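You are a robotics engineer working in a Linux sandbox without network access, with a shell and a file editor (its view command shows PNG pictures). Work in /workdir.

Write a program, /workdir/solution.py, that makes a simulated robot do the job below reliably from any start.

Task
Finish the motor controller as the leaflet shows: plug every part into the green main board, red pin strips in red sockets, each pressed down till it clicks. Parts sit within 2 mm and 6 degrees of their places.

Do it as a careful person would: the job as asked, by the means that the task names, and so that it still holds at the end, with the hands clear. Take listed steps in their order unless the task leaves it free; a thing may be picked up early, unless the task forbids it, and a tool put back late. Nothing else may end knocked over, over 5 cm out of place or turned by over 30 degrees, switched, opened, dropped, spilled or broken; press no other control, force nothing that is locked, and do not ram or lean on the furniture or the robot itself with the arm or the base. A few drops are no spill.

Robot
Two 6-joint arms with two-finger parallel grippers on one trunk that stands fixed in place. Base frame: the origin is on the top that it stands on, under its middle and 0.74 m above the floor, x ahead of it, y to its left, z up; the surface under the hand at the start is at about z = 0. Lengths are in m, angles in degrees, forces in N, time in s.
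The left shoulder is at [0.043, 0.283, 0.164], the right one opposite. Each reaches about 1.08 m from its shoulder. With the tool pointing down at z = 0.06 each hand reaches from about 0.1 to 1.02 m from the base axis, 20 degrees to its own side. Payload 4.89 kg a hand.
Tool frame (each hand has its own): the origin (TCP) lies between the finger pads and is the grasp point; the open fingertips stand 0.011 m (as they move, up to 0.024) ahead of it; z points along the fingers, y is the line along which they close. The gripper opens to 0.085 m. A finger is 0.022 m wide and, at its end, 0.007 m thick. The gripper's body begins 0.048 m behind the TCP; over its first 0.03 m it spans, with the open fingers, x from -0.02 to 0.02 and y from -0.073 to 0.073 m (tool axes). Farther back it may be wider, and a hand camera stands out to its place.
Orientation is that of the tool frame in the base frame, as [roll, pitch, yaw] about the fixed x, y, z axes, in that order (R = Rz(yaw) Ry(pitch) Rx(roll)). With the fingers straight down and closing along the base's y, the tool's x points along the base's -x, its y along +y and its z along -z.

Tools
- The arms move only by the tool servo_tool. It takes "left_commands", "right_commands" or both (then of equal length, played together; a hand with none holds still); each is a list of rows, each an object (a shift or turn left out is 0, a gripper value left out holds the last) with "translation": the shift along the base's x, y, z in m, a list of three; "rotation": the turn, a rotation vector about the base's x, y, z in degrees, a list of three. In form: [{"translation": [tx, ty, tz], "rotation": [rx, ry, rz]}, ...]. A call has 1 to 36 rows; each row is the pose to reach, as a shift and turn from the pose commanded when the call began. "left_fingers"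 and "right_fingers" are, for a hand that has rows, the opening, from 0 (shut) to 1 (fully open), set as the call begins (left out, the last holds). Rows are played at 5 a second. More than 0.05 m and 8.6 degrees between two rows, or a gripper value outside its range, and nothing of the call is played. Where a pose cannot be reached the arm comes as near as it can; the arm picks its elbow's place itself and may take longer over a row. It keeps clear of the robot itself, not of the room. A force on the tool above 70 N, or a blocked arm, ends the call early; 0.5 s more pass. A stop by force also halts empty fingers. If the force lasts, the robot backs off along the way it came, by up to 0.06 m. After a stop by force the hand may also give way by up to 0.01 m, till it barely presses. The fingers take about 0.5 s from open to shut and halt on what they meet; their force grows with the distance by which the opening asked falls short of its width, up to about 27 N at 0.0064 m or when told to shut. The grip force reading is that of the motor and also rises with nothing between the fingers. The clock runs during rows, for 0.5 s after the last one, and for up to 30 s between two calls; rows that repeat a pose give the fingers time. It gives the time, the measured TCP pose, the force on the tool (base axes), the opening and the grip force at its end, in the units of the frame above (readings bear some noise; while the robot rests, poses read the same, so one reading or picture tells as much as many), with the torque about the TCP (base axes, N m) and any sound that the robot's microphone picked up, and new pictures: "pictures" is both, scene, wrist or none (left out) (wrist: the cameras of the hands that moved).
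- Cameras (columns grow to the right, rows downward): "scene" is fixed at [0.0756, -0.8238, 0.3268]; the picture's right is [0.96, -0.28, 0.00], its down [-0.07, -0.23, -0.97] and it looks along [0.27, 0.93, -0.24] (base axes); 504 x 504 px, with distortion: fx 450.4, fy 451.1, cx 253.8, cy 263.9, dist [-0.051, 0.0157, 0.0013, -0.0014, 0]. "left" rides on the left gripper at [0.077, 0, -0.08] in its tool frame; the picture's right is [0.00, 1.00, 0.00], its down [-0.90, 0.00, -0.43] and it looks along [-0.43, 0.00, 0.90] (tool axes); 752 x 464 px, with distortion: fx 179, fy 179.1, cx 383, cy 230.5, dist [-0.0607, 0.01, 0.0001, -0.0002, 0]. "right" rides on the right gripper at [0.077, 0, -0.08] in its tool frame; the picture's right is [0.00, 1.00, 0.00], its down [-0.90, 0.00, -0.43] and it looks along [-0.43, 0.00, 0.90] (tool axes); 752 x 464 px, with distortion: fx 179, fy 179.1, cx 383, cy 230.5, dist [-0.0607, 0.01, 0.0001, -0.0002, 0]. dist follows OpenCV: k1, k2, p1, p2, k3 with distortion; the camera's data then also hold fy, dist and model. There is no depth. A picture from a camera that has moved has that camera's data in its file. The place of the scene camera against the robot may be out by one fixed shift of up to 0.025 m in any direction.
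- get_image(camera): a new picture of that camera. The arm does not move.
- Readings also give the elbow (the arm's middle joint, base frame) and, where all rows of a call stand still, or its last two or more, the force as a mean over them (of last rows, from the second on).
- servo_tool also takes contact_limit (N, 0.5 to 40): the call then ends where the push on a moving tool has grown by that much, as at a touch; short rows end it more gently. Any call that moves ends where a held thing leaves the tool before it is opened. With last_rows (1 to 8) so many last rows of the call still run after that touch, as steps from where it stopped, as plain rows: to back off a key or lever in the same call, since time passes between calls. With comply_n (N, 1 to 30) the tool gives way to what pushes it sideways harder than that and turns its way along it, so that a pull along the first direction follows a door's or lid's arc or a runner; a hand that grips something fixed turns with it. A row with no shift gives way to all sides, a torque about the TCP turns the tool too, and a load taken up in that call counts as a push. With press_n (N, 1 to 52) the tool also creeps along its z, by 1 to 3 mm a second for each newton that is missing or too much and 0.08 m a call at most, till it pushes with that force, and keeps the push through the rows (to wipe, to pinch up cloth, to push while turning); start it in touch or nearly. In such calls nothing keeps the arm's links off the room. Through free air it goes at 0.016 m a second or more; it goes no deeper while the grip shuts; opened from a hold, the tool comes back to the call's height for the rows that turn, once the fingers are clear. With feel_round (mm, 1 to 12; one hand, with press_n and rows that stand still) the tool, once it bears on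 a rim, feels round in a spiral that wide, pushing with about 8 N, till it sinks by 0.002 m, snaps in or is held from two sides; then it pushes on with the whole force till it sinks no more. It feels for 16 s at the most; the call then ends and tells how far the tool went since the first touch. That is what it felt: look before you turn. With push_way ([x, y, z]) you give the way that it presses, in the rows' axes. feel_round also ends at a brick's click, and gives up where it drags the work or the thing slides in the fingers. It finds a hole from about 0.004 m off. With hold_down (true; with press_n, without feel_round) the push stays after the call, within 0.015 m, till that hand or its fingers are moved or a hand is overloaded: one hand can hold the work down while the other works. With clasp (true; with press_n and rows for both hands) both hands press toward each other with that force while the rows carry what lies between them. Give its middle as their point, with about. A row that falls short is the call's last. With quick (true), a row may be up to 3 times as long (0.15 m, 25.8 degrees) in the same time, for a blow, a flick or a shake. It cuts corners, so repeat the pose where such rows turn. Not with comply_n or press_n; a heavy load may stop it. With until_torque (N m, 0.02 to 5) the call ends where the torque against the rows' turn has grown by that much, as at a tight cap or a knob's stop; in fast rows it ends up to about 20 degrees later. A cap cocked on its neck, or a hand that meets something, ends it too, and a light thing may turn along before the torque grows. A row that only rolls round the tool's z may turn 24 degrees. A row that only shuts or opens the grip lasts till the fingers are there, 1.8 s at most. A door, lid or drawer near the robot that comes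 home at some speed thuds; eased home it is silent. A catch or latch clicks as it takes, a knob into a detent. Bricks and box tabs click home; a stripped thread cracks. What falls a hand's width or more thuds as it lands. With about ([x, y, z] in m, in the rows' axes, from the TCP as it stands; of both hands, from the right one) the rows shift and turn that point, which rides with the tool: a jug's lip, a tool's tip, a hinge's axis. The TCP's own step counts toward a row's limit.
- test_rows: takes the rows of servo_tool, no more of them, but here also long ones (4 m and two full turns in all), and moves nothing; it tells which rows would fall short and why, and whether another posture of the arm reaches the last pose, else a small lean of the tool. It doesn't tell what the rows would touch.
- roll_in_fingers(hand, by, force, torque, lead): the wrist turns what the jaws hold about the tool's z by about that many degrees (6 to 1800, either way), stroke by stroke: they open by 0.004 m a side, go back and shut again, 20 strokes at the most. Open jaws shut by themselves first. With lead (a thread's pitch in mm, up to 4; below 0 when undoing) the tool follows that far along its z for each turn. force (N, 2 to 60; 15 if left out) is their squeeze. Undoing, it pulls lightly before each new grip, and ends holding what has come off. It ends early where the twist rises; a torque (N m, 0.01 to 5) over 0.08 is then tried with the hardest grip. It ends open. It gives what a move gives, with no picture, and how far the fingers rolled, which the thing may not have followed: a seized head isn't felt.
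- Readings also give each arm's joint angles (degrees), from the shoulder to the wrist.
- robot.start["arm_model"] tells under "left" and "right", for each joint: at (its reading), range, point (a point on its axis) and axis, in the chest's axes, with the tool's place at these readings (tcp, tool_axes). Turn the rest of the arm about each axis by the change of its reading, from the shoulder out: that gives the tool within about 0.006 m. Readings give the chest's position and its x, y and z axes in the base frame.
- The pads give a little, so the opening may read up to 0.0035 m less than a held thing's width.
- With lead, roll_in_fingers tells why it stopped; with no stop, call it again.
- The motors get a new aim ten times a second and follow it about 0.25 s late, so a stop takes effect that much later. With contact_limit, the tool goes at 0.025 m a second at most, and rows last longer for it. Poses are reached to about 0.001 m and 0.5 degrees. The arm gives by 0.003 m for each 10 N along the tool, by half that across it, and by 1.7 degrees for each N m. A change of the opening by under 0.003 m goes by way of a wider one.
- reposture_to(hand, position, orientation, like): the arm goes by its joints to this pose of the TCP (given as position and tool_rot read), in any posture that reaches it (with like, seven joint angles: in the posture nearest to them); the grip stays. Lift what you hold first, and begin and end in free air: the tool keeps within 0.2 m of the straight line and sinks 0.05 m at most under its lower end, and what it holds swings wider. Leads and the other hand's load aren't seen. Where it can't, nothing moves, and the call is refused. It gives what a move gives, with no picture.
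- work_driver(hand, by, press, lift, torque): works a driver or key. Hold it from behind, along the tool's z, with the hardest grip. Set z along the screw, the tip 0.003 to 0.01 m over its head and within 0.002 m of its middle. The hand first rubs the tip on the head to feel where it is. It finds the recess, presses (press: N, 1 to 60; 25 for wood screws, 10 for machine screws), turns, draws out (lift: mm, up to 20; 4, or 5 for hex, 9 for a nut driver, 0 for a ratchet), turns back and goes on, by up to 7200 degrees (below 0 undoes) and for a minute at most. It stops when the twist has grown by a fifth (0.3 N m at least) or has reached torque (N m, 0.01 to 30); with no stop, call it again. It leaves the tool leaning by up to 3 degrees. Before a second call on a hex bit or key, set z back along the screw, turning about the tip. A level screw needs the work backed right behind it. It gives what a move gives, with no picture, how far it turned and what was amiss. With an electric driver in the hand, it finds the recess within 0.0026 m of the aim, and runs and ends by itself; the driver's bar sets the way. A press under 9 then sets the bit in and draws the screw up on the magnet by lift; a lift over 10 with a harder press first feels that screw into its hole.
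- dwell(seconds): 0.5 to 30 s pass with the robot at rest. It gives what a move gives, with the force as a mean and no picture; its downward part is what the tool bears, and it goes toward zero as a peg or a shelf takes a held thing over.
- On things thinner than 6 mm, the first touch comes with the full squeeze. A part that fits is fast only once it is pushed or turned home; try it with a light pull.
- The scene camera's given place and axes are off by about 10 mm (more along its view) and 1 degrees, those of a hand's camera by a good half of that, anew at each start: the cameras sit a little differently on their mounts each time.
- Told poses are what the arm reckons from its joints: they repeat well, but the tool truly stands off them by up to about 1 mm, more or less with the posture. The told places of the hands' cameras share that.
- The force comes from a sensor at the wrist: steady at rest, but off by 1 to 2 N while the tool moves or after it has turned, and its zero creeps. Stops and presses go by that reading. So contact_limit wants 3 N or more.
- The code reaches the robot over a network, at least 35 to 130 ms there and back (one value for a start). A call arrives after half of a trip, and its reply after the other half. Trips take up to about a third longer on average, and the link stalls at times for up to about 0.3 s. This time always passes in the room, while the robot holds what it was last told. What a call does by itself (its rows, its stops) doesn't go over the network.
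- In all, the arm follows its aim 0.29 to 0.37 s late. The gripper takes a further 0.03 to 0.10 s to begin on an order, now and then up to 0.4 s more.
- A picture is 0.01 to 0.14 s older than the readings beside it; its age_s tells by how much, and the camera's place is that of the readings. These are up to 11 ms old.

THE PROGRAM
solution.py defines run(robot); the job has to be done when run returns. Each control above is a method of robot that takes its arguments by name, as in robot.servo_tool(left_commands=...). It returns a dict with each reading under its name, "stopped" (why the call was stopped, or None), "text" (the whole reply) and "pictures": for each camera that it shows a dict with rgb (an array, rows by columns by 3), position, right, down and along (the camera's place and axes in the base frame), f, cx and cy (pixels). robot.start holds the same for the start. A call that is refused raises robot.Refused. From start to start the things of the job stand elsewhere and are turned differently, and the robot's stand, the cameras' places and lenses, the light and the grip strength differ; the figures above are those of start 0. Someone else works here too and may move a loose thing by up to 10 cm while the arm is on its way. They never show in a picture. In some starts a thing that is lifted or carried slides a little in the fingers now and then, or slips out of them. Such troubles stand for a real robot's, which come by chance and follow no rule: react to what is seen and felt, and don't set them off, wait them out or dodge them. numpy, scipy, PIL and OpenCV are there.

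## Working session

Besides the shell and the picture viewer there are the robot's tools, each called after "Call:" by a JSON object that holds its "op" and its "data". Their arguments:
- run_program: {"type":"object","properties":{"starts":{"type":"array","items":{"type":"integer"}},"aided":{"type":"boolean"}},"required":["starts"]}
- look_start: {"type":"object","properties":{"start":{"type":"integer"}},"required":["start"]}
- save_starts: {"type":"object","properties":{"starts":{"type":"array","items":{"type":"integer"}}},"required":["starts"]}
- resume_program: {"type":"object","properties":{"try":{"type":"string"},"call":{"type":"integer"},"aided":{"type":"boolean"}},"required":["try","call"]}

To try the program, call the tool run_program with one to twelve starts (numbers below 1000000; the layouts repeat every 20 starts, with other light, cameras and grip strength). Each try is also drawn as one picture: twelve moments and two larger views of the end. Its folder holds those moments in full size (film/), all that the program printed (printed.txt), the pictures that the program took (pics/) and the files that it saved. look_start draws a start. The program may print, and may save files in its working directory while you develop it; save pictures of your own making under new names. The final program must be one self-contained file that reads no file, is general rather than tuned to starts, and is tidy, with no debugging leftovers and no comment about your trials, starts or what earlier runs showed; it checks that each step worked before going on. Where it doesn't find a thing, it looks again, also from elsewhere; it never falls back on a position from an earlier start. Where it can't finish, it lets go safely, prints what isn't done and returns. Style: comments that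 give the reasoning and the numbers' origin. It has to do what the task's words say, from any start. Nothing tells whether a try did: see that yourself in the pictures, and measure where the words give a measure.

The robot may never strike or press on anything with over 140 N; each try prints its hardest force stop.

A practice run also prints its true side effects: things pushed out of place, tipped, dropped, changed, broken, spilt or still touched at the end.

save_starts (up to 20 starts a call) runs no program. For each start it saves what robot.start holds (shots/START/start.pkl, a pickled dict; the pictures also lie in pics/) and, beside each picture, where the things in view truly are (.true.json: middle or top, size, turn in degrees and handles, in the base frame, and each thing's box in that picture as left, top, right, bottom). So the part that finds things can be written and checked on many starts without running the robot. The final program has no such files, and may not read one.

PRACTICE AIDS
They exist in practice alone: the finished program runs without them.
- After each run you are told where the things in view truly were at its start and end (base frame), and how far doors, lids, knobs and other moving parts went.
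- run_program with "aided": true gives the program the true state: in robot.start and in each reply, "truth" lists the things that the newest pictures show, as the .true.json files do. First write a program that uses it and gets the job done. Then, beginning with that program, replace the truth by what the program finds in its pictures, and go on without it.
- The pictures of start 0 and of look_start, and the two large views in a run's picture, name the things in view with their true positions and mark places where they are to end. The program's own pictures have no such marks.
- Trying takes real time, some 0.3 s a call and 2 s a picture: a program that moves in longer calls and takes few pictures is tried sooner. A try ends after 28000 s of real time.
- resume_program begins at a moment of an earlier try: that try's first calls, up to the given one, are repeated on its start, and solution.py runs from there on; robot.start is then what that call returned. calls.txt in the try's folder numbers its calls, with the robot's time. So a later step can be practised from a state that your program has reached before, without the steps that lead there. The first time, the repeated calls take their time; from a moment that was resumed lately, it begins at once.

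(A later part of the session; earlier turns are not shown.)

```bash
cd /workdir && cat src/50_bench.py
```

```text
# ------------------------------------------------------------------ the bench

HANDY = (380, 0, 0)      # a place that both arms reach with ease
SLIM = 25                # an opening with which the fingers hide little
BEHIND_LEAFLET = Shape(block("paper", (310, 440), (-200, 0), (155, 0)))
SURE = 0.4               # a likeness that prints, shadows and glare don't reach
KEEP_OUT = Shape(block("plate", 170, (0, 250), grid(60, row(2, 840))), block("plate", 140, (0, 700)))


class Bench:
    """What is known of the things on the table, the ways between them, and the looking that keeps it true."""

    def __init__(self, rig):
        self.rig, self.board, self.album = rig, Board(), Album()
        self.mat = self.leaflet = None
        self.walls = Boxes([(KEEP_OUT, pose())])
        self.lumps, self.maybes, self.hints, self.duds = [], [], [], []
        self.surveys = 0

    def things(self, but=None):
        return [(TABLE, self.mat), (MAT, self.mat), (LEAFLET, self.leaflet), (TRUNK, pose()),
                (self.board.shape(), self.board.pose), *((lump.kind.shape, lump.pose) for lump in self.lumps if lump is not but)]

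    # ---- ways

    def allows(self, arm, T, spare=8):
        """Whether the arm reaches the pose, clear of the trunk, the other arm's shoulder and the leaflet."""
        shoulder = self.rig.other(arm).shoulder
        return (arm.reaches(T, spare) and min(span(apply(T, (0, 0, z)), shoulder) for z in (0, -WRIST)) > 275 + spare
                and self.walls.clearance(hand_shape(30), T)[0] > 1 + spare / 4)

    def travel(self, arm, goal, opening=None, alone=True):
        """Up, across and down to a pose; with alone, the other arm first gets out of the way."""
        if alone:
            self.park(self.rig.other(arm))
        start, end = arm.raised(arm.aim), arm.raised(goal)
        hubs = [tool_down(x, y * arm.sign, z) for x, y, z in ((400, 200, 110), (420, 100, 250))]
        for via in ([], *([placed(T, hub[:3, 3]) for T in (start, end)] for hub in hubs), hubs[1:]):
            across = [arm.raised(T) for T in arm.path([start, *via, end])]
            if all(self.allows(arm, T, 0) for T in across[1:-1]):
                return self.rig.go(arm, start, *across, goal, opening=opening)
        raise Trouble("there is no free way for the arm")

    def park(self, arm):
        if apart(arm.aim, arm.rest)[0] > 5:
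            self.travel(arm, arm.rest, alone=False)

    def vantage(self, arm, x, y, z):
        """The nearest pose, ahead of this place or behind it, in which the hand may point down."""
        for dx in sorted(range(-90, 300, 15), key=abs):
            if self.allows(arm, tool_down(x + dx, y, z)):
                return tool_down(x + dx, y, z)
        raise Trouble("there is no place to look from")

    # ---- looking

    def look_with_both(self, x, y, z, between):
        arms = self.rig.arms
        self.rig.move({arm: [self.vantage(arm, x, y + arm.sign * between / 2, z)] for arm in arms}, SLIM)
        return [self.rig.look(arm) for arm in arms]

    def tour(self, mat):
        """Eight views that cover the mat and the table round it, from other places each time."""
        dx, dy, z = ((0, 0, 140), (-40, 60, 160), (20, -60, 190))[self.surveys % 3]
        self.surveys += 1
        return [view for x, y in ((170, 110), (-60, 110), (-60, -110), (170, -110))
                for view in self.look_with_both(mat[0, 3] + x + dx, mat[1, 3] + y + dy, z, 440)]

    def calibrate(self, arm, board):
        """Learns a camera's mount from the board, seen with the hand turned and leaning; returns the board's pose."""
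        sightings = []
        for yaw, roll, aside in ((-110, 0, 0), (-60, 22, 50), (-20, 0, -70), (20, -22, 50), (70, 0, 0)):
            T = arm.raised(shift(*board[:3, 3]) @ turn(x=roll * arm.sign) @ turn(z=yaw * arm.sign) @ tool_down(45, aside, 60))
            if self.allows(arm, T):
                self.travel(arm, T)
                view = balance_brightness(self.rig.look(arm))
                seen = fit_marks([view], self.board.landmarks(), self.board.search([view]), (10, 10, 8, 1, 1, 5))
                sightings += [] if seen is None else [(view, seen)]
        if len(sightings) < 3:
            raise Trouble("the main board wasn't found")
        return calibrate(arm.camera, sightings)

    def learn(self, attempt):
        """Finds board, mat and leaflet. The first look is from high up, as the leaflet's place isn't known yet."""
        views = list(map(balance_brightness, self.look_with_both(450 - 40 * attempt, 0, 250, 560 - 50 * attempt)))
        board = self.board.search(views)
        for arm in self.rig.arms:
            self.board.pose = board = self.calibrate(arm, board)
            self.park(arm)
        views = self.tour(search_mat(views))
        self.mat = fit_mat(views, search_mat(views))
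        if self.mat is None:
            raise Trouble("the mat wasn't found")
        self.leaflet = find_leaflet(views, self.mat)
        self.walls = Boxes([(KEEP_OUT, pose()), (BEHIND_LEAFLET, self.leaflet)])
        for arm in self.rig.arms:
            balance_colours(arm.camera, views, self.things())
        self.take_stock(views)

    def in_front(self, place):
        """Whether a place on the table is in front of the leaflet or beside its foot, and off the robot's own feet."""
        _, across, ahead = apply(inv(self.leaflet), place)
        return ahead > (-45 if abs(across) > LEAFLET.size[1] / 2 else 0) and all(
            span(place, arm.shoulder) > 125 for arm in self.rig.arms)

    def take_stock(self, views):
        self.lumps, self.maybes = [], []
        things = self.things()
        self.hints = self.album.hints((Sight(view, things) for view in views), self.in_front)

    def survey(self):
        """Forgets the loose parts and looks at the whole table anew."""
        for arm in self.rig.arms:
            self.park(arm)
        views = self.tour(self.mat)
        self.mat = next((T for T in (fit_mat(views, T) for T in (self.mat, search_mat(views))) if T is not None), self.mat)
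        if not self.follow_board(views):
            self.look_at_board()
        self.take_stock(views)

    def follow_board(self, views):
        """The board lies loose: finds it where it was, or else wherever it has got to. Returns whether it did."""
        for lost in (False, True):
            guess = self.board.search(views) if lost else self.board.pose
            for view in sorted(views, key=lambda view: span(view.pose[:3, 3], guess[:3, 3]))[:2]:
                found = self.board.fit(view, guess)
                if found is not None:
                    self.board.pose = found
                    return True
        return False

    def look_at_board(self, arm=None):
        """A clear view of the whole board."""
        x, y, _ = self.board.pose[:3, 3]
        arm = arm or self.rig.arms[int(y < 0)]
        for dy, z in ((0, 110), (60, 140), (-60, 200)):
            self.travel(arm, self.vantage(arm, x + 60, y + dy * arm.sign, z))
            view = self.rig.look(arm)
            if self.follow_board([view]):
                return view
        raise Trouble("the main board isn't in sight")

    def examine(self, place, wanted):
        """Looks closely at what lies at a place, or near enough to be in the fingers' way. Glare spoils one view of three at most."""
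        def near(other):
            return span(other, place) < 55 and self.in_front(other)

        self.hints = [hint for hint in self.hints if span(hint.place, place) > 12]
        self.duds.append(place)
        arm = self.rig.arms[int(place[1] < 0)]
        views = []
        for dy in (70, 0, -70):
            self.travel(arm, self.vantage(arm, place[0] + 15 + 25 * (self.surveys % 2), place[1] + dy * arm.sign, 92), SLIM)
            views.append(self.rig.look(arm))
        self.lumps = [lump for lump in self.lumps if not near(lump.place)]
        sights = [Sight(view, self.things()) for view in views]
        hints = self.album.hints(sights, near)
        aims = sorted((hint for hint in hints if span(hint.place, place) < 25), key=lambda hint: -hint.promise(wanted))[:2]
        for hint in aims + [hint for hint in hints if hint not in aims and hint.odds.max() > 0.25][:3]:
            if not self.explained(hint.place):
                lump = self.album.identify(sights, hint.place, self.things(), wanted)
                if not self.explained(lump.place) and not self.is_seated(lump):
                    (self.lumps if lump.likeness > SURE else self.maybes).append(lump)
        self.hints = [hint for hint in self.hints if not self.explained(hint.place)]
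        self.duds = [dud for dud in self.duds if not self.explained(dud)]

    def forget(self, lump):
        self.lumps, self.maybes = ([other for other in lumps if other is not lump] for lumps in (self.lumps, self.maybes))

    def explained(self, place):
        """Whether a known loose part is at the place."""
        return any(span(place, lump.place) < lump.kind.shape.size.max() / 2 + 1 for lump in self.lumps)

    def is_seated(self, lump):
        """Whether what was taken for a loose part is one that is plugged in already."""
        return any((np.abs(apply(inv(self.board.seat(site)), lump.place) - site.kind.shape.middle) < site.kind.shape.size / 2 - 2).all()
                   for site in self.board.sites if site.filled)

    def find(self, kind, last_seen=None):
        """A loose part of this kind: the likeliest places first, then from new views, with more patience and less doubt."""
        def promise(hint):
            nearness = 1 if last_seen is None else 1 + 4 * np.exp(-span(hint.place, last_seen) / 80)
            return hint.promise(kind) * nearness * 0.1 ** sum(span(hint.place, dud) < 12 for dud in self.duds)

        for patience, enough in ((4, 0.3), (6, 0.2), (9, 0.1)):
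            for _ in range(patience):
                if self.hints and all(lump.kind is not kind for lump in self.lumps):
                    self.examine(max(self.hints, key=promise).place, kind)
            found = [lump for lump in self.lumps + self.maybes if lump.kind is kind and lump.likeness > enough]
            if found:
                return max(found, key=lambda lump: lump.likeness)
            self.survey()
        raise Trouble("it is nowhere to be seen")

    def room_at(self, places, but=None):
        """How far each place is, seen from above, from holders, board and loose parts."""
        boxes = Boxes([(holder, self.mat) for holder in HOLDERS] + self.things(but)[4:])
        outside = np.abs(np.einsum("bij,pbj->pbi", boxes.axes, (places[:, None] - boxes.centres) * (1, 1, 0))) - boxes.halves
        above = boxes.centres[:, 2] + boxes.halves[:, 2] > places[:, 2:] + 2
        return np.where(above, np.linalg.norm(np.maximum(outside, 0), axis=2), np.inf).min(1)

    def foothold(self, arm):
        """Where the other hand, shut and leaning away, can hold down what lies under this one."""
        other, hand, things = self.rig.other(arm), hand_shape(0), self.things()
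        level = ground_height(things, arm.aim[:3, 3])
        boxes = Boxes([*things, (hand_shape(arm.opening), arm.aim)])
        for x, y in sorted(grid(row(15, 15), range(45, 200, 15)), key=np.linalg.norm):
            place = arm.aim[:3, 3] + (x, y * other.sign, 0)
            T = shift(*place) @ turn(x=-40 * other.sign) @ DOWN @ shift(z=-tip_depth(0))
            T = shift(z=level + 4 - hand.foot(T)) @ T
            if abs(ground_height(things, place) - level) < 1 and boxes.clearance(hand, T)[0] > 3 and self.allows(other, T):
                return T
        raise Trouble("it is stuck, and there is no room to hold down what it sticks in")

    def clear_places(self):
        """Places on the mat between the arms, those with the most room round them first."""
        places = apply(self.mat, np.insert(grid(row(21, 25), row(10, 25)), 2, MAT_TOP, axis=1))
        return places[np.argsort(np.linalg.norm(places - HANDY, axis=1) / 5 - np.minimum(self.room_at(places), 50))]
```

```bash
cd /workdir && cat src/00_head.py src/10_shapes.py src/15_kinds.py
```

```text
import copy
import itertools
from collections import Counter
from dataclasses import dataclass, field
from functools import cache, cached_property, lru_cache

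import cv2
import numpy as np
from scipy import ndimage
from scipy.optimize import least_squares
from scipy.spatial import ConvexHull
from scipy.spatial.transform import Rotation


# ------------------------------------------------------------------ poses
# Lengths are in mm and angles in degrees; a pose is a 4 x 4 matrix.

def pose(place=(0, 0, 0), axes=np.eye(3)):
    out = np.eye(4)
    out[:3, :3], out[:3, 3] = axes, place
    return out


def shift(x=0.0, y=0.0, z=0.0):
    return pose((x, y, z))


def turn(x=0.0, y=0.0, z=0.0):
    """The turn by a rotation vector."""
    return pose(axes=Rotation.from_rotvec([x, y, z], degrees=True).as_matrix())


def inv(T):
    return pose(-T[:3, 3] @ T[:3, :3], T[:3, :3].T)


def apply(T, points):
    return np.asarray(points, float) @ T[:3, :3].T + T[:3, 3]


def placed(T, place):
    """The pose with the axes of T at another place."""
    return pose(place, T[:3, :3])


def turn_between(A, B):
    """The rotation vector, in the outer frame, that takes A's axes to B's."""
    return Rotation.from_matrix(B[:3, :3] @ A[:3, :3].T).as_rotvec(degrees=True)


def apart(A, B):
    """Distance and angle between two poses."""
    return np.linalg.norm(A[:3, 3] - B[:3, 3]), np.linalg.norm(turn_between(A, B))


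def span(a, b):
    """The distance between two places, seen from above."""
    return np.hypot(a[0] - b[0], a[1] - b[1])


def nudged(T, step):
    """T after a step (shift, rotation vector) in its own axes."""
    return T @ shift(*step[:3]) @ turn(*step[3:])


def step_between(A, B):
    """The step for which nudged(A, step) is B."""
    D = inv(A) @ B
    return np.r_[D[:3, 3], turn_between(np.eye(4), D)]


def swing(a, b):
    """The rotation vector of the least turn that takes direction a to b."""
    axis = np.cross(a, b)
    size = np.linalg.norm(axis)
    return axis / max(size, 1e-9) * np.degrees(np.arctan2(size, np.dot(a, b)))


def heading(T):
    return np.degrees(np.arctan2(T[1, 0], T[0, 0]))


def lean(T):
    """The angle of the pose's z from upright."""
    return np.degrees(np.arccos(np.clip(T[2, 2], -1, 1)))


def wrap(angle):
    return (angle + 180) % 360 - 180


UP = np.array([0.0, 0.0, 1.0])
DOWN = turn(y=180)      # the tool pointing down, its camera toward the robot


def tool_down(x, y, z, yaw=0.0):
    return shift(x, y, z) @ turn(z=yaw) @ DOWN


# ------------------------------------------------------------------ shapes
# Sizes and colours are those of the kit, as close pictures of it show them.

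PAINTS = dict(
    wood=(190, 165, 125), mat=(126, 133, 142), pink=(200, 150, 160), paper=(185, 185, 182), plate=(70, 70, 75),
    green=(50, 125, 75), red=(175, 65, 62), blue=(55, 90, 175), rose=(140, 80, 86), slate=(76, 90, 140),
    purple=(86, 66, 112), navy=(68, 82, 134), fins=(50, 76, 126), black=(60, 60, 63), hole=(58, 50, 50),
    orange=(186, 118, 80), yellow=(180, 156, 66), white=(192, 191, 190), tan=(160, 140, 110),
    steel=(145, 141, 132), gold=(125, 110, 80), ink=(122, 122, 118))
PAINT = {name: number for number, name in enumerate(PAINTS)}
CORNERS = np.array(list(itertools.product((0, 1), repeat=3)))


def block(paint, size, z, at=((0, 0),)):
    """Upright boxes of one size (x, y), or cylinders if the size is one diameter."""
    half = np.ones(2) * size / 2
    return [(PAINT[paint], np.r_[p - half, z[0]], np.r_[p + half, z[1]], np.isscalar(size))
            for p in np.array(at, float).reshape(-1, 2)]


def grid(xs, ys):
    return list(itertools.product(np.atleast_1d(xs), np.atleast_1d(ys)))


def row(count, pitch=2.54):
    return (np.arange(count) - (count - 1) / 2) * pitch


class Shape:
    """A rigid thing made of painted boxes and cylinders."""

    def __init__(self, *blocks):
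        self.solids = sum(blocks, [])
        self.paint, self.low, self.high, self.round = map(np.array, zip(*self.solids))
        self.corners = self.low[:, None] + CORNERS * (self.high - self.low)[:, None]
        self.middle = (self.low.min(0) + self.high.max(0)) / 2
        self.size = self.high.max(0) - self.low.min(0)
        self.hull = self.middle + (CORNERS - 0.5) * self.size

    def moved(self, x, y):
        return [(paint, low + (x, y, 0), high + (x, y, 0), is_round) for paint, low, high, is_round in self.solids]

    @cached_property
    def sides(self):
        """The outward normals of the faces on which it can lie, the largest first."""
        hull = ConvexHull(self.corners.reshape(-1, 3))
        a, b, c = hull.points[hull.simplices.T]
        return hull.equations[np.argsort(-np.linalg.norm(np.cross(b - a, c - a), axis=1)), :3]

    def foot(self, T):
        """The height of the lowest point."""
        return apply(T, self.corners)[..., 2].min()


# A socket's frame, and that of its part when seated, has the board's axes and
# lies in the middle of the pins, level with the socket's top.
PIN = 6.0                # length of all pins and blades
SOCKET = (-8.1, 0)       # from the green surface to the sockets' top
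PRINT = (-0.1, 0.02)     # a mark on a socket's top


def strips_along_y(span):
    return (block("red", (4, 21.7), SOCKET, (-span / 2, 0)) + block("blue", (4, 21.7), SOCKET, (span / 2, 0))
            + block("hole", (1.1, 1.1), PRINT, grid(row(2, span), row(8))))


DRIVER_SOCKET = Shape(strips_along_y(12.7), block("navy", 6, (-8.1, -1.5)), block("steel", 5.8, (-1.5, -1.45)))
PROCESSOR_SOCKET = Shape(block("red", (39.5, 4), SOCKET, (0, 7.62)), block("blue", (39.5, 4), SOCKET, (0, -7.62)),
                         block("hole", (1.1, 1.1), PRINT, grid(row(15), row(2, 15.24))))
RADIO_SOCKET = Shape(strips_along_y(22))
RELAY_SOCKET = Shape(block("black", (3.9, 9.3), SOCKET, grid(row(2, 12.7), 0)))
FUSE_SOCKET = Shape(block("black", (17.8, 3.9), SOCKET))
BUZZER_SOCKET = Shape(block("black", (3.9, 3.9), SOCKET, grid(row(2, 7.6), 0)))
TERMINAL_SOCKET = Shape(block("orange", (20.8, 8.6), SOCKET), block("hole", (18.2, 6), PRINT))
MOTOR_PLUG = Shape(block("white", (12, 6), (-8.1, -1.5)), block("tan", (10, 4), (-1.6, -1.48)))


def pin_strips(size, red_at, pins):
    """A red and a blue strip with their pins below and the solder dots above."""
    return (block("rose", size, (0, 4.2), red_at) + block("slate", size, (0, 4.2), np.negative(red_at))
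            + block("gold", (0.6, 0.6), (-PIN, 0), pins) + block("white", (0.8, 0.8), (4.2, 4.7), pins))


def fuse(paint, first_digit):
    return Shape(block(paint, (18.3, 3.8), (0, 10.8)), block(paint, (19.1, 5.1), (10.8, 12.5)),
                 block("steel", (5.2, 0.7), (-PIN, 0), grid(row(2, 9.5), 0)),
                 block("paper", (first_digit, 3.4), (12.4, 12.52), (-1.5, 0)),
                 block("paper", (0.9, 3.4), (12.4, 12.52), grid((0.7, 2.4), 0)))


DRIVER = Shape(
    pin_strips((2.7, 20.3), (-6.35, 0), grid(row(2, 12.7), row(8))), block("purple", (15.5, 20.2), (2.5, 4.1)),
    block("white", (3.7, 3.7), (4.1, 5.8), (0, -7.6)),
    block("fins", (9, 9), (4.1, 6.8), (0, 1.55)), block("fins", (1.1, 9), (6.8, 15), grid(row(4, 2.63), 1.55)))
PROCESSOR = Shape(
    pin_strips((38.1, 2.7), (0, 7.62), grid(row(15), row(2, 15.24))), block("navy", (43.3, 17.8), (2.5, 4.1)),
    block("steel", (8.9, 7.7), (4.1, 7.9), (-19.1, 0)), block("black", (7.5, 7.5), (4.1, 5.1), (1.9, 0)),
    block("paper", (3.8, 4.5), (4.1, 5.5), (13, 0)))
RADIO = Shape(
    pin_strips((2.7, 20.3), (-11, 0), grid(row(2, 22), row(8))), block("black", (24.6, 24), (2.5, 4.1)),
    block("steel", (15.8, 13.4), (4.1, 7.1), (0, -4.2)), block("ink", (14, 6.2), (4.1, 4.15), (-0.6, 8.1)))
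RELAY = Shape(
    block("black", (22.7, 15.5), (0, 25)), block("gold", (0.8, 6.3), (-PIN, 0), grid(row(2, 12.6), 0)),
    block("ink", (15, 3.6), (24.9, 25.02), (0, 2.2)), block("ink", (17.5, 2.6), (24.9, 25.02), (0, -2.3)))
BUZZER = Shape(block("white", 14, (0, 11)), block("hole", 2.2, (10.9, 11.02)),
               block("steel", (0.7, 0.7), (-PIN, 0), grid(row(2, 7.6), 0)))
TERMINAL = Shape(block("orange", (20.9, 13), (0, 15.7)), block("orange", (17.3, 5), (-PIN, 0)),
                 block("hole", (3.4, 4.6), (15.6, 15.72), grid(row(4, 5.08), 0.55)),
                 block("steel", (3.4, 0.1), (8, 11.4), grid(row(4, 5.08), -6.5)))

MAT_TOP = 8.0            # heights above the table
SOCKET_TOP = 33.1
BOARD_PLATES = Shape(block("plate", (200, 144), (MAT_TOP - SOCKET_TOP, -19)), block("green", (180, 124), (-9.7, -8.1)))
MOTOR_PLUGS = grid(row(4, 40), 52)


def holder(x, y, size, slot=(1, 1), slots_at=()):
    return Shape(block("pink", size, (MAT_TOP, 26.5), (x, y)), block("hole", slot, (26, 26.52), grid(np.add(x, slots_at), y)))


# The mat's frame lies on the table; its pink holders are part of it.
HOLDERS = [*(holder(x, 75, (9.5, 16)) for x in (-304, -251, -198, -145)),
           holder(-250, 0, (30, 12)), holder(-165, 0, (18.5, 16)),
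           holder(170, 70, (20.5, 16), (1.8, 7.4), row(2, 12.6)), holder(245, 70, (25, 16), (18, 6), 0),
           holder(170, 0, (21, 16), (15.5, 1.6), 0), holder(245, 0, (21, 16), (15.5, 1.6), 0),
           holder(205, -70, (15.5, 16), (1.7, 1.7), row(2, 7.6))]
MAT = Shape(block("mat", (680, 340), (0, MAT_TOP)), block("paper", (102, 16), (MAT_TOP, MAT_TOP + 0.1), (-280, -155)),
            *(holder.solids for holder in HOLDERS))
TABLE = Shape(block("wood", (1080, 620), (-30, 0), (0, 20)))       # as far round the mat as a part may get
LEAFLET = Shape(block("paper", (310, 424), (-8, 0), (155, 0)))     # x runs up the slope from the foot
LEAFLET_SLOPE = 60
TRUNK = Shape(block("plate", 156, (0, 20), grid(60, row(2, 840))),      # the arms' feet, shoulders and the post
              block("plate", 126, (0, 230), grid(60, row(2, 840))), block("plate", 110, (0, 700)))


def tip_depth(opening):
    """How far the fingertips stand ahead of the TCP: 11 mm when open, 24 when shut, on an arc between."""
    return np.sqrt(57.5 ** 2 - (opening / 2 - 5.5) ** 2) - 33


@lru_cache(64)
def hand_shape(opening, play=0.0):
    """The hand in the tool frame, with the room that each finger sweeps when it opens by play."""
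    tip, inner, outer = tip_depth(opening), opening / 2, opening / 2 + play

    def pair(width, y0, y1, z):
        return block("black", (width, y1 - y0), z, grid(0, row(2, y0 + y1)))

    return Shape(pair(22, inner, outer + 7.5, (tip - 44, tip)),                    # pads
                 pair(18, inner + 7, outer + 12.5, (tip - 44, tip - 6)),           # their backs
                 pair(30, inner + 1, outer + 34, (tip - 62, tip - 40)),            # knuckles
                 pair(40, min(inner + 1, 12), 73, (-84, tip - 58)),                # links
                 block("black", (40, 88), (-110, -48)),                            # palm
                 block("black", 78, (-290, -107)),                                 # body and wrist
                 block("black", (30, 36), (-130, -91), (-42, 0)),                  # cable box
                 block("black", (70, 40), (-136, -88), (72, 0)))                   # camera and bracket


@dataclass(eq=False)
class Kind:
    """One kind of part."""
    name: str
    shape: Shape
    socket: Shape
    places: list             # of its sockets on the board
    handles: list            # the blocks by which it may be gripped, the widest first
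    unease: tuple            # what a grip across its x, and one across its y, takes off a plan's score
    hides_yaw: bool = False  # whether only a look from the side tells for sure how it is turned
    reversible: bool = False  # whether it is the same after half a turn


FUSE_HANDLE = block("black", (18.8, 4.4), (0, 12.5))

# In the leaflet's order.
KINDS = [
    Kind("stepper driver", DRIVER, DRIVER_SOCKET, grid(row(4, 40), 33),
         block("black", (15.5, 20.3), (0, 4.2)) + block("black", (9, 9), (6.5, 15), (0, 1.55)), (0, 0.6)),
    Kind("processor board", PROCESSOR, PROCESSOR_SOCKET, [(-48, -5)], block("black", (45.2, 17.8), (0, 4.2), (-1, 0)), (2.5, 0)),
    Kind("radio module", RADIO, RADIO_SOCKET, [(14, -5)], block("black", (24.6, 24), (0, 4.2)), (0, 0.6)),
    Kind("relay", RELAY, RELAY_SOCKET, [(60, -5)], block("black", (23, 15.6), (0, 25)), (0, 0.3)),
    Kind("red blade fuse", fuse("red", 1.1), FUSE_SOCKET, [(-58, -42)], FUSE_HANDLE, (0.6, 0), reversible=True),
    Kind("yellow blade fuse", fuse("yellow", 1.7), FUSE_SOCKET, [(-16, -42)], FUSE_HANDLE, (0.6, 0), reversible=True),
    Kind("buzzer", BUZZER, BUZZER_SOCKET, [(17, -42)], block("black", 14, (4, 11)), (0, 0), hides_yaw=True, reversible=True),
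    Kind("terminal block", TERMINAL, TERMINAL_SOCKET, [(50, -42)], block("black", (20.9, 13), (0, 15.7)), (0, 0.6), hides_yaw=True)]
```

```bash
cd /workdir && cat src/20_vision.py src/30_scene.py
```

```text
# ------------------------------------------------------------------ pictures

# Colours are compared as brightness and two colour differences. Glare and shade
# change mainly the brightness, so that counts for less.
TINT = np.array([[0.2, 0.2, 0.2], [0.8, -0.8, 0.0], [-0.4, -0.4, 0.8]], np.float32) / 255
PAINT_TINTS = np.array(list(PAINTS.values()), np.float32) @ TINT.T
BLUR = 0.6               # px, the cameras' usual softness
LIGHT = (0.4, 1.1)       # how much darker or brighter than its paint a thing may look, glare aside
SHADE = (0.2, 1.1)       # the same between the fingers
SIDE_LIGHT = 0.55        # the light comes from above; upright faces get this much of it
RAYS = 3                 # rays along each side of a pixel when a shape is drawn


def blurred(image, sigma):
    return cv2.GaussianBlur(image, (0, 0), sigma, borderType=cv2.BORDER_REPLICATE).reshape(image.shape)


@dataclass
class Camera:
    """What the program learns about a hand's camera."""
    mount: np.ndarray = field(default_factory=pose)               # its true pose in its told one
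    gain: np.ndarray = field(default_factory=lambda: np.ones(3))  # undoes the colour cast


class View:
    """One picture, with the hands (shape, pose) that may hide things in it."""

    def __init__(self, picture, camera, hands):
        self.rgb, self.camera, self.hands = picture["rgb"], camera, hands
        axes = np.array([picture["right"], picture["down"], picture["along"]]).T
        self.told = pose(np.array(picture["position"]) * 1000, Rotation.from_matrix(axes).as_matrix())
        self.focal = np.array([picture["f"], picture.get("fy", picture["f"])])
        self.centre = np.array([picture["cx"], picture["cy"]])
        self.lens = picture.get("dist", np.zeros(5))
        self.size = np.array(self.rgb.shape[1::-1])

    @property
    def pose(self):
        return self.told @ self.camera.mount

    @cached_property
    def free(self):
        """1 where no hand is in the way."""
        free = Window(self, (0, 0), self.size, 1).draw(self.hands)[1] < 0
        return cv2.erode(free.astype(np.uint8), np.ones((7, 7)))

    def masked(self, thing):
        """The same view, with one more thing in the way."""
        view = copy.copy(self)
        view.hands = self.hands + [thing]
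        return view

    def distance(self, point):
        """From the camera to the point; infinite if the picture doesn't show it."""
        u, v = spot = self.pixels(point).astype(int)
        shown = (spot > 10).all() and (spot < self.size - 10).all() and self.free[v, u]
        return np.linalg.norm(point - self.pose[:3, 3]) if shown else np.inf

    def radial(self, r2):
        k1, k2, _, _, k3 = self.lens
        return 1 + r2 * (k1 + r2 * (k2 + r2 * k3))

    def tangential(self, flat):
        p = np.array([self.lens[3], self.lens[2]])
        return 2 * flat * (flat @ p)[..., None] + p * (flat ** 2).sum(-1, keepdims=True)

    def lens_pixels(self, points):
        """Pixels of points given in the camera's frame."""
        flat = points[..., :2] / np.maximum(points[..., 2:], 1.0)
        r2 = (flat ** 2).sum(-1, keepdims=True)
        flat = flat / np.sqrt(np.maximum(r2 / 25, 1))     # far outside, the lens formula no longer holds
        return (flat * self.radial(np.minimum(r2, 9)) + self.tangential(flat)) * self.focal + self.centre

    def pixels(self, points):
        return self.lens_pixels(apply(inv(self.pose), points))

    def rays(self, pixels):
        """Directions in the camera's frame, with z = 1."""
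        true = np.linspace(0, 3, 300)
        stretch = self.radial(true ** 2)
        seen = (pixels - self.centre) / self.focal
        seen = seen - self.tangential(seen)
        flat = seen / np.interp(np.linalg.norm(seen, axis=-1), np.maximum.accumulate(true * stretch), stretch)[..., None]
        return np.concatenate([flat, np.ones_like(flat[..., :1])], -1).astype(np.float32)

    def on_level(self, pixels, height):
        """Where the pixels' rays meet a level plane."""
        T = self.pose
        rays = self.rays(pixels) @ T[:3, :3].T
        return T[:3, 3] + rays * (height - T[2, 3]) / np.minimum(rays[..., 2:], -1e-3)

    def tints(self, rgb):
        return (rgb * self.camera.gain).astype(np.float32) @ TINT.T


class Window:
    """A rectangle of a picture into which shapes are drawn by casting rays."""

    def __init__(self, view, low, high, fine):
        self.view, self.fine = view, fine
        self.low = np.clip(np.floor(low), 0, view.size - 4).astype(int)
        self.high = np.clip(np.ceil(high), self.low + 4, view.size).astype(int)
        self.width, self.height = self.high - self.low
        self.area = np.s_[self.low[1]:self.high[1], self.low[0]:self.high[0]]
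        v, u = np.mgrid[:self.height * fine, :self.width * fine]
        # The rays stand on a skewed grid, so that upright edges are resolved finer than their spacing.
        du, dv = (v % fine + 0.5) / fine, 1 - (u % fine + 0.5) / fine
        self.rays = view.rays(np.stack([u + du, v + dv], -1) / fine - 0.5 + self.low)
        self.pixel = (v // fine) * self.width + u // fine

    def draw(self, things):
        """Per ray the depth and the face (3 * paint + its normal's axis, or -1) of the nearest thing."""
        depth = np.full(self.pixel.shape, np.inf, np.float32)
        face = np.full(self.pixel.shape, -1)
        for shape, T in things:
            M = inv(self.view.pose) @ T
            spots = (self.view.lens_pixels(apply(M, shape.corners)) - self.low + 0.5) * self.fine
            slack = 1 + 0.06 * np.ptp(spots, axis=1).max(1, keepdims=True)      # the lens bends long edges
            starts = np.clip(spots.min(1) - slack, 0, depth.shape[::-1]).astype(int)
            ends = np.clip(spots.max(1) + slack, 0, depth.shape[::-1]).astype(int)
            shown = np.flatnonzero((ends > starts).all(1))
            if not len(shown):
                continue
            eye = inv(M)[:3, 3]
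            rays = np.tensordot(M[:3, :3].T.astype(np.float32), self.rays, (1, 2))
            slowness = 1 / np.where(rays == 0, np.float32(1e-9), rays)
            lows = (shape.low - eye).astype(np.float32)[..., None, None]
            highs = (shape.high - eye).astype(np.float32)[..., None, None]
            for i in shown:
                box = np.s_[..., starts[i, 1]:ends[i, 1], starts[i, 0]:ends[i, 0]]
                a, b = lows[i] * slowness[box], highs[i] * slowness[box]
                enter, leave = np.minimum(a, b), np.maximum(a, b)
                if shape.round[i]:
                    flat, middle = rays[box][:2], (lows[i] + highs[i])[:2] / 2
                    norm = (flat ** 2).sum(0) + 1e-12
                    nearest = (flat * middle).sum(0) / norm
                    inside = (highs[i, 0] - middle[0]) ** 2 - ((flat * nearest - middle) ** 2).sum(0)
                    chord = np.sign(inside) * np.sqrt(np.abs(inside) / norm)
                    enter[:2], leave[:2] = nearest - chord, nearest + chord
                near = enter.max(0)
                hit = (near < leave.min(0)) & (near < depth[box]) & (near > 0)
                np.copyto(depth[box], near, where=hit)
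                np.copyto(face[box], 3 * shape.paint[i] + np.where(near == enter[2], 2, near == enter[1]), where=hit)
        return depth, face

    def shares(self, face, blur):
        """The faces that show, and the share of each in each pixel."""
        drawn = face >= 0
        faces = np.flatnonzero(np.bincount(face[drawn], minlength=1) + (not drawn.any()))
        slots = self.pixel[drawn] * len(faces) + np.searchsorted(faces, face[drawn])
        count = np.bincount(slots, minlength=self.height * self.width * len(faces))
        return faces, blurred(count.reshape(self.height, self.width, -1).astype(np.float32) / self.fine ** 2, blur)

    def shrunk(self, image):
        return cv2.resize(image.astype(np.float32), (self.width, self.height), interpolation=cv2.INTER_AREA)


def face_tints(faces, T):
    """The colours to expect of a shape's faces."""
    return PAINT_TINTS[faces // 3] * (SIDE_LIGHT + (1 - SIDE_LIGHT) * np.abs(T[2, faces % 3, None])).astype(np.float32)


class Patch(Window):
    """The piece of a picture round one shape, explained as that shape in front of a background.

    The background is the known things around, each face in a colour of its own, plus a smooth
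    field for shade and glare. All colours are solved for, so the light need not be known.
    """

    def __init__(self, view, shape, T, around=(), margin=6, fine=RAYS, light=LIGHT):
        spots = view.pixels(apply(T, shape.corners.reshape(-1, 3)))
        low, high = spots.min(0) - margin, spots.max(0) + margin + 1
        super().__init__(view, low, high, fine)
        self.shape, self.light = shape, light
        self.seen = view.tints(view.rgb[self.area])
        self.level = np.median(self.seen, axis=(0, 1))
        self.mid_rays = self.shrunk(self.rays)
        self.behind, face = self.draw(around)
        self.behind[face // 3 == PAINT["mat"]] = np.inf
        self.ground = np.dstack([self.shares(face, BLUR)[1], self.smooth_fields()])
        depth, face = self.draw([(shape, T)])
        self.usable = blurred(self.shrunk(self.draw(view.hands)[0] < depth), 0.8) < 0.1
        cover = self.shrunk(face >= 0)
        in_frame = ((spots > 0) & (spots < view.size)).all(1).mean()
        self.shown = in_frame * (cover * self.usable).sum() / (cover.sum() + 1)

    def smooth_fields(self):
        """Tent functions some 12 px apart, too broad to mimic a part."""
        def tents(length):
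            count = min(length // 12, 5) + 2
            return np.maximum(0, 1 - np.abs(np.linspace(0, count - 1, length)[:, None] - np.arange(count)))
        fields = tents(self.height)[:, None, :, None] * tents(self.width)[None, :, None, :]
        return fields.reshape(self.height, self.width, -1).astype(np.float32)

    def explain(self, seen, basis, expected, hold):
        """The colours with which the basis images add up to the picture; hold ties them to those expected."""
        usable = weight = self.usable.ravel().astype(np.float32)
        for _ in range(2):
            weighted = basis.T * weight
            gram = weighted @ basis + hold.T[:, :, None] * np.eye(len(hold))
            colours = np.linalg.solve(gram, (weighted @ seen + hold * expected).T[..., None])[..., 0].T.astype(np.float32)
            error = seen - basis @ colours
            size = np.sqrt(1 + (error ** 2).sum(1) / OUTLIER ** 2)
            used, weight = weight, usable / size
        misfit = 2 * OUTLIER ** 2 * usable @ (size - 1) + (hold * (colours - expected) ** 2).sum()
        return misfit, colours, error, used, gram

    @cached_property
    def empty_misfit(self):
        """The misfit of the background alone."""
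        basis = blurred(self.ground, 0.7).reshape(-1, self.ground.shape[-1])
        nothing = np.zeros((basis.shape[1], 3))
        return self.explain(blurred(self.seen, 0.7).reshape(-1, 3) - self.level, basis, nothing, nothing + 0.3)[0]

    def likeness(self, T):
        """The share of what stands out from the background that the shape at T accounts for."""
        return 1 - self.compare(T, 0.7, 0.3)[0] / (self.empty_misfit + 1e-9)

    def compare(self, T, soften=0.0, firm=1.0):
        """The misfit of pose T and the normal equations for a better one.

        soften (px) blurs both sides, which widens the pull; firm is how much the paints' own colours count.
        """
        blur = np.hypot(BLUR, soften)
        depth, face = self.draw([(self.shape, T)])
        face[depth > self.behind + 2] = -1
        faces, shares = self.shares(face, blur)
        n, cover = len(faces), shares.sum(-1, keepdims=True)
        seen, ground = (blurred(self.seen, soften), blurred(self.ground, soften)) if soften else (self.seen, self.ground)
        basis = np.dstack([shares, (1 - cover) * ground]).reshape(cover.size, -1)
        tints = face_tints(faces, T)
        plain = shares @ tints
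        inner = plain * cover ** 3 * self.usable[..., None]
        light = np.clip((inner * seen * cover).sum() / ((inner * plain).sum() + 1e-9), *self.light)
        expected = np.zeros((basis.shape[1], 3))
        glare = (inner * (seen * cover - light * plain))[..., 0].sum() / (inner[..., 0].sum() + 1e-9)
        expected[:n] = light * tints + (0.75 * max(glare, 0), 0, 0) - self.level
        hold = np.full(expected.shape, 0.3)
        hold[:n] += firm * shares[self.usable].sum(0)[:, None] * [0.15, 0.7, 0.7]
        misfit, colours, error, weight, gram = self.explain(seen.reshape(-1, 3) - self.level, basis, expected, hold)

        # How the picture changes with each of the six small steps of the pose.
        M = inv(self.view.pose) @ T
        drawn = face >= 0
        reach = (blurred(self.shrunk(np.where(drawn, depth, 0)), blur + 0.5) + 1e-4 * M[2, 3]) / (
            blurred(self.shrunk(drawn), blur + 0.5) + 1e-4)
        points = apply(inv(M), self.mid_rays * reach[..., None]).reshape(-1, 3)
        front, back = shares @ colours[:n], ground @ colours[n:]
        slopes = [(np.gradient(cover, axis=a) * back - np.gradient(front, axis=a)).reshape(-1, 3) for a in (1, 0)]
        spacing = np.array([np.diff(self.mid_rays[..., :2], axis=a).mean((0, 1)) for a in (1, 0)])
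        along = (M[:2, :3] - self.mid_rays.reshape(-1, 3)[:, :2, None] * M[2, :3]) / reach.reshape(-1, 1, 1)
        flow = np.concatenate([along, np.radians(np.cross(points[:, None], along))], -1)
        change = (np.stack(slopes, -1) @ np.linalg.inv(spacing).T @ flow).astype(np.float32).transpose(1, 0, 2)
        mixed = (basis.T * weight) @ change
        stiffness = sum((c.T * weight) @ c - m.T @ np.linalg.solve(g, m) for c, m, g in zip(change, mixed, gram))
        pull = np.einsum("cpk,pc->k", change, error * weight[:, None])
        self.model = (basis @ colours + self.level).reshape(self.seen.shape)
        return misfit, stiffness, pull


OUTLIER = 0.04           # a colour error beyond this (10 grey levels) counts less and less
NOISE = 0.08             # colour error of a pixel, set high because neighbours share theirs


@dataclass
class Fit:
    pose: np.ndarray
    misfit: float
    sureness: np.ndarray     # inverse covariance of a step from the pose


def refine(patches, T, spread, prior=None, soften=0.0, firm=1.0, rounds=6, frame=None):
    """Gauss-Newton fit of one pose to patches; spread is the doubt about the prior along its own or a frame's axes."""
    prior = T if prior is None else prior
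    axes = np.eye(6) if frame is None else np.kron(np.eye(2), (inv(prior) @ frame)[:3, :3])
    spring = axes / np.square(spread) @ axes.T
    for _ in range(rounds):
        misfit, stiffness, pull = map(sum, zip(*(p.compare(T, soften, firm) for p in patches)))
        sureness = stiffness / NOISE ** 2 + spring
        step = np.linalg.solve(sureness, pull / NOISE ** 2 + spring @ step_between(T, prior))
        T = nudged(T, step / max(1, np.abs(step / [3, 3, 3, 10, 10, 10]).max()))
        if step @ stiffness @ step < NOISE ** 2 * 0.3:
            break
    return Fit(T, misfit, sureness)


# ------------------------------------------------------------------ board, mat and leaflet

BENCH = np.array([[20, -660], [720, 660]])       # corners (x, y) of the area in which things are looked for


def top_view(views, height, cell):
    """The bench from above (rows along x, columns along y), each cell from the nearest free view."""
    points = np.stack(np.meshgrid(*(np.arange(a, b, cell) for a, b in BENCH.T), height, indexing="ij"), -1)[:, :, 0]
    image, nearest = np.full(points.shape, PAINT_TINTS[PAINT["mat"]]), np.full(points.shape[:2], np.inf)
    for view in views:
        spots = view.pixels(points).astype(np.float32)
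        distance = np.linalg.norm(points - view.pose[:3, 3], axis=-1)
        better = (distance < nearest) & (cv2.remap(view.free, spots, None, cv2.INTER_NEAREST) > 0)
        rgb = cv2.remap(blurred(view.rgb, cell / 3), spots, None, cv2.INTER_LINEAR, borderMode=cv2.BORDER_REPLICATE)
        image[better], nearest[better] = view.tints(rgb[better]), distance[better]
    return image


def match_plan(image, cell, shape, yaws, near=None, within=20):
    """Where the shape's plan fits a top view best: x, y and yaw."""
    order = np.argsort(shape.high[:, 2])
    best = (-np.inf,)
    for yaw in yaws:
        T = turn(z=yaw)
        half = np.ceil(np.abs(T[:2, :2]) @ shape.size[:2] / 2 / cell).astype(int)
        plan = np.zeros((*(2 * half + 1) * 4, 4), np.float32)
        for i in order:
            outline = (apply(T, shape.corners[i, [0, 2, 6, 4]])[:, :2] / cell + half) * 4 + 1.5
            cv2.fillConvexPoly(plan, np.rint(outline[:, ::-1]).astype(np.int32), [*PAINT_TINTS[shape.paint[i]].tolist(), 1])
        plan = cv2.resize(plan, None, fx=0.25, fy=0.25, interpolation=cv2.INTER_AREA)
        plan = plan[..., :3] - plan[..., 3:] * plan[..., :3].sum((0, 1)) / plan[..., 3].sum()
        scores = cv2.matchTemplate(image, plan, cv2.TM_CCORR)
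        places = BENCH[0] + (np.indices(scores.shape).reshape(2, -1).T + half) * cell
        scores = scores.ravel() if near is None else np.where((abs(places - near) < within).all(1), scores.ravel(), -np.inf)
        best = max(best, (scores.max(), *places[scores.argmax()], yaw))
    return best[1:]


@dataclass(eq=False)
class Site:
    """One socket of the board."""
    kind: Kind
    place: tuple
    filled: bool = False

    def solids(self, filled):
        return self.kind.socket.moved(*self.place) + (self.kind.shape.moved(*self.place) if filled else [])


def fit_marks(views, marks, T, spread, least=4):
    """The pose that lays the marks on the pictures, from a guess within a few mm; None if they aren't there."""
    for soften, margin, fine in ((2.0, 10, 1), (1.0, 6, 2), (0.0, 4, RAYS)):
        patches = [Patch(min(views, key=lambda view: view.distance(apply(T, mark.middle))), mark, T, (), margin, fine)
                   for mark in marks]
        patches = [patch for patch in patches if patch.shown > 0.8]
        if len(patches) < least:
            return None
        T = refine(patches, T, spread, soften=soften, firm=0.03 + soften / 2).pose
    return T if np.median([patch.likeness(T) for patch in patches]) > 0.15 else None


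class Board:
    def __init__(self):
        self.sites = [Site(kind, place) for kind in KINDS for place in kind.places]
        self.pose = None

    def landmarks(self, without=None):
        return ([Shape(site.solids(site.filled and site is not without)) for site in self.sites]
                + [Shape(MOTOR_PLUG.moved(*at)) for at in MOTOR_PLUGS])

    def shape(self, without=None):
        return Shape(BOARD_PLATES.solids, *(mark.solids for mark in self.landmarks(without)))

    def seat(self, site):
        return self.pose @ shift(*site.place)

    def search(self, views):
        """The board's rough pose, wherever it lies in these views."""
        shape = Shape(self.shape().solids, block("mat", BOARD_PLATES.size[:2] + 50, (-30, -29)))
        *near, yaw = match_plan(top_view(views, SOCKET_TOP - 8, 5), 5, shape, range(0, 180, 6))
        # The green oblong gives the yaw but for a half turn; the sockets, seen without the green, settle that.
        image = top_view(views, SOCKET_TOP, 2.5)
        yaws = np.add.outer([yaw, yaw + 180], row(9, 2)).ravel()
        x, y, yaw = match_plan(image - blurred(image, 3), 2.5, shape, yaws, near)
        return shift(x, y, SOCKET_TOP) @ turn(z=yaw)

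    def fit(self, view, T):
        """Its pose near T, given that it lies level on the mat."""
        level = shift(*T[:2, 3], SOCKET_TOP) @ turn(z=heading(T))
        return fit_marks([view], self.landmarks(), level, (10, 10, 0.5, 0.1, 0.1, 5), 3)


def search_mat(views):
    """The mat lies across the bench, either way round; the hue of its holders tells its rough pose."""
    image = top_view(views, 22, 4) * np.float32([0, 1, 1])
    x, y, yaw = match_plan(image - blurred(image, 5), 4, MAT, np.add.outer([-90, 90], row(21, 1.5)).ravel())
    return shift(x, y) @ turn(z=yaw)


def fit_mat(views, T):
    return fit_marks(views, HOLDERS, T, (10, 10, 0.01, 0.001, 0.001, 3))


def find_leaflet(views, mat):
    """The leaflet stands behind the mat, facing the robot; its foot is where wood gives way to paper."""
    edge = Shape(block("wood", (16, 460), (-1, 0)), block("paper", (8, 420), (0, 1), (4, 0)))
    image = top_view(views, 2, 2) * np.float32([0.5, 1, 1])
    x, y, yaw = match_plan(image, 2, edge, row(21, 1), mat[:2, 3] + (245, 0), (65, 160))
    return shift(x, y) @ turn(z=yaw) @ turn(y=-LEAFLET_SLOPE)


def calibrate(camera, sightings):
    """Finds the camera's mount from the board's pose in views from several sides; returns the board's pose."""
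    seen = [(view.told, inv(view.pose) @ T) for view, T in sightings]
    first = sightings[0][1]

    def errors(x):
        mount, board = nudged(pose(), x[:6]), nudged(first, x[6:])
        # Told places are off by about 0.5 mm from posture to posture; mounts by some 6 mm and 0.5 degrees.
        rows = [step_between(board, told @ mount @ M) / np.repeat([0.5, 0.1], 3) for told, M in seen]
        return np.r_[np.ravel(rows), x[:6] / np.repeat([6, 0.5], 3), (board[2, 3] - SOCKET_TOP) / 0.4]

    solution = least_squares(errors, np.zeros(12), loss="soft_l1", f_scale=2)
    camera.mount = nudged(pose(), solution.x[:6])
    camera.res = solution.fun
    return nudged(first, solution.x[6:])


def balance_brightness(view):
    """Sets the camera's gain roughly: mat and table, which fill most of the picture, are of middling brightness."""
    view.camera.gain = np.full(3, 128 / max(np.median(view.rgb[view.free > 0]), 1))
    return view


def balance_colours(camera, views, things):
    """Sets the camera's gain so that the mat has its own colour."""
    mat = [view.rgb[(Window(view, (0, 0), view.size, 1).draw(things)[1] // 3 == PAINT["mat"]) & (view.free > 0)]
           for view in views if view.camera is camera]
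    camera.gain = PAINTS["mat"] / np.median(np.vstack(mat), axis=0)
```

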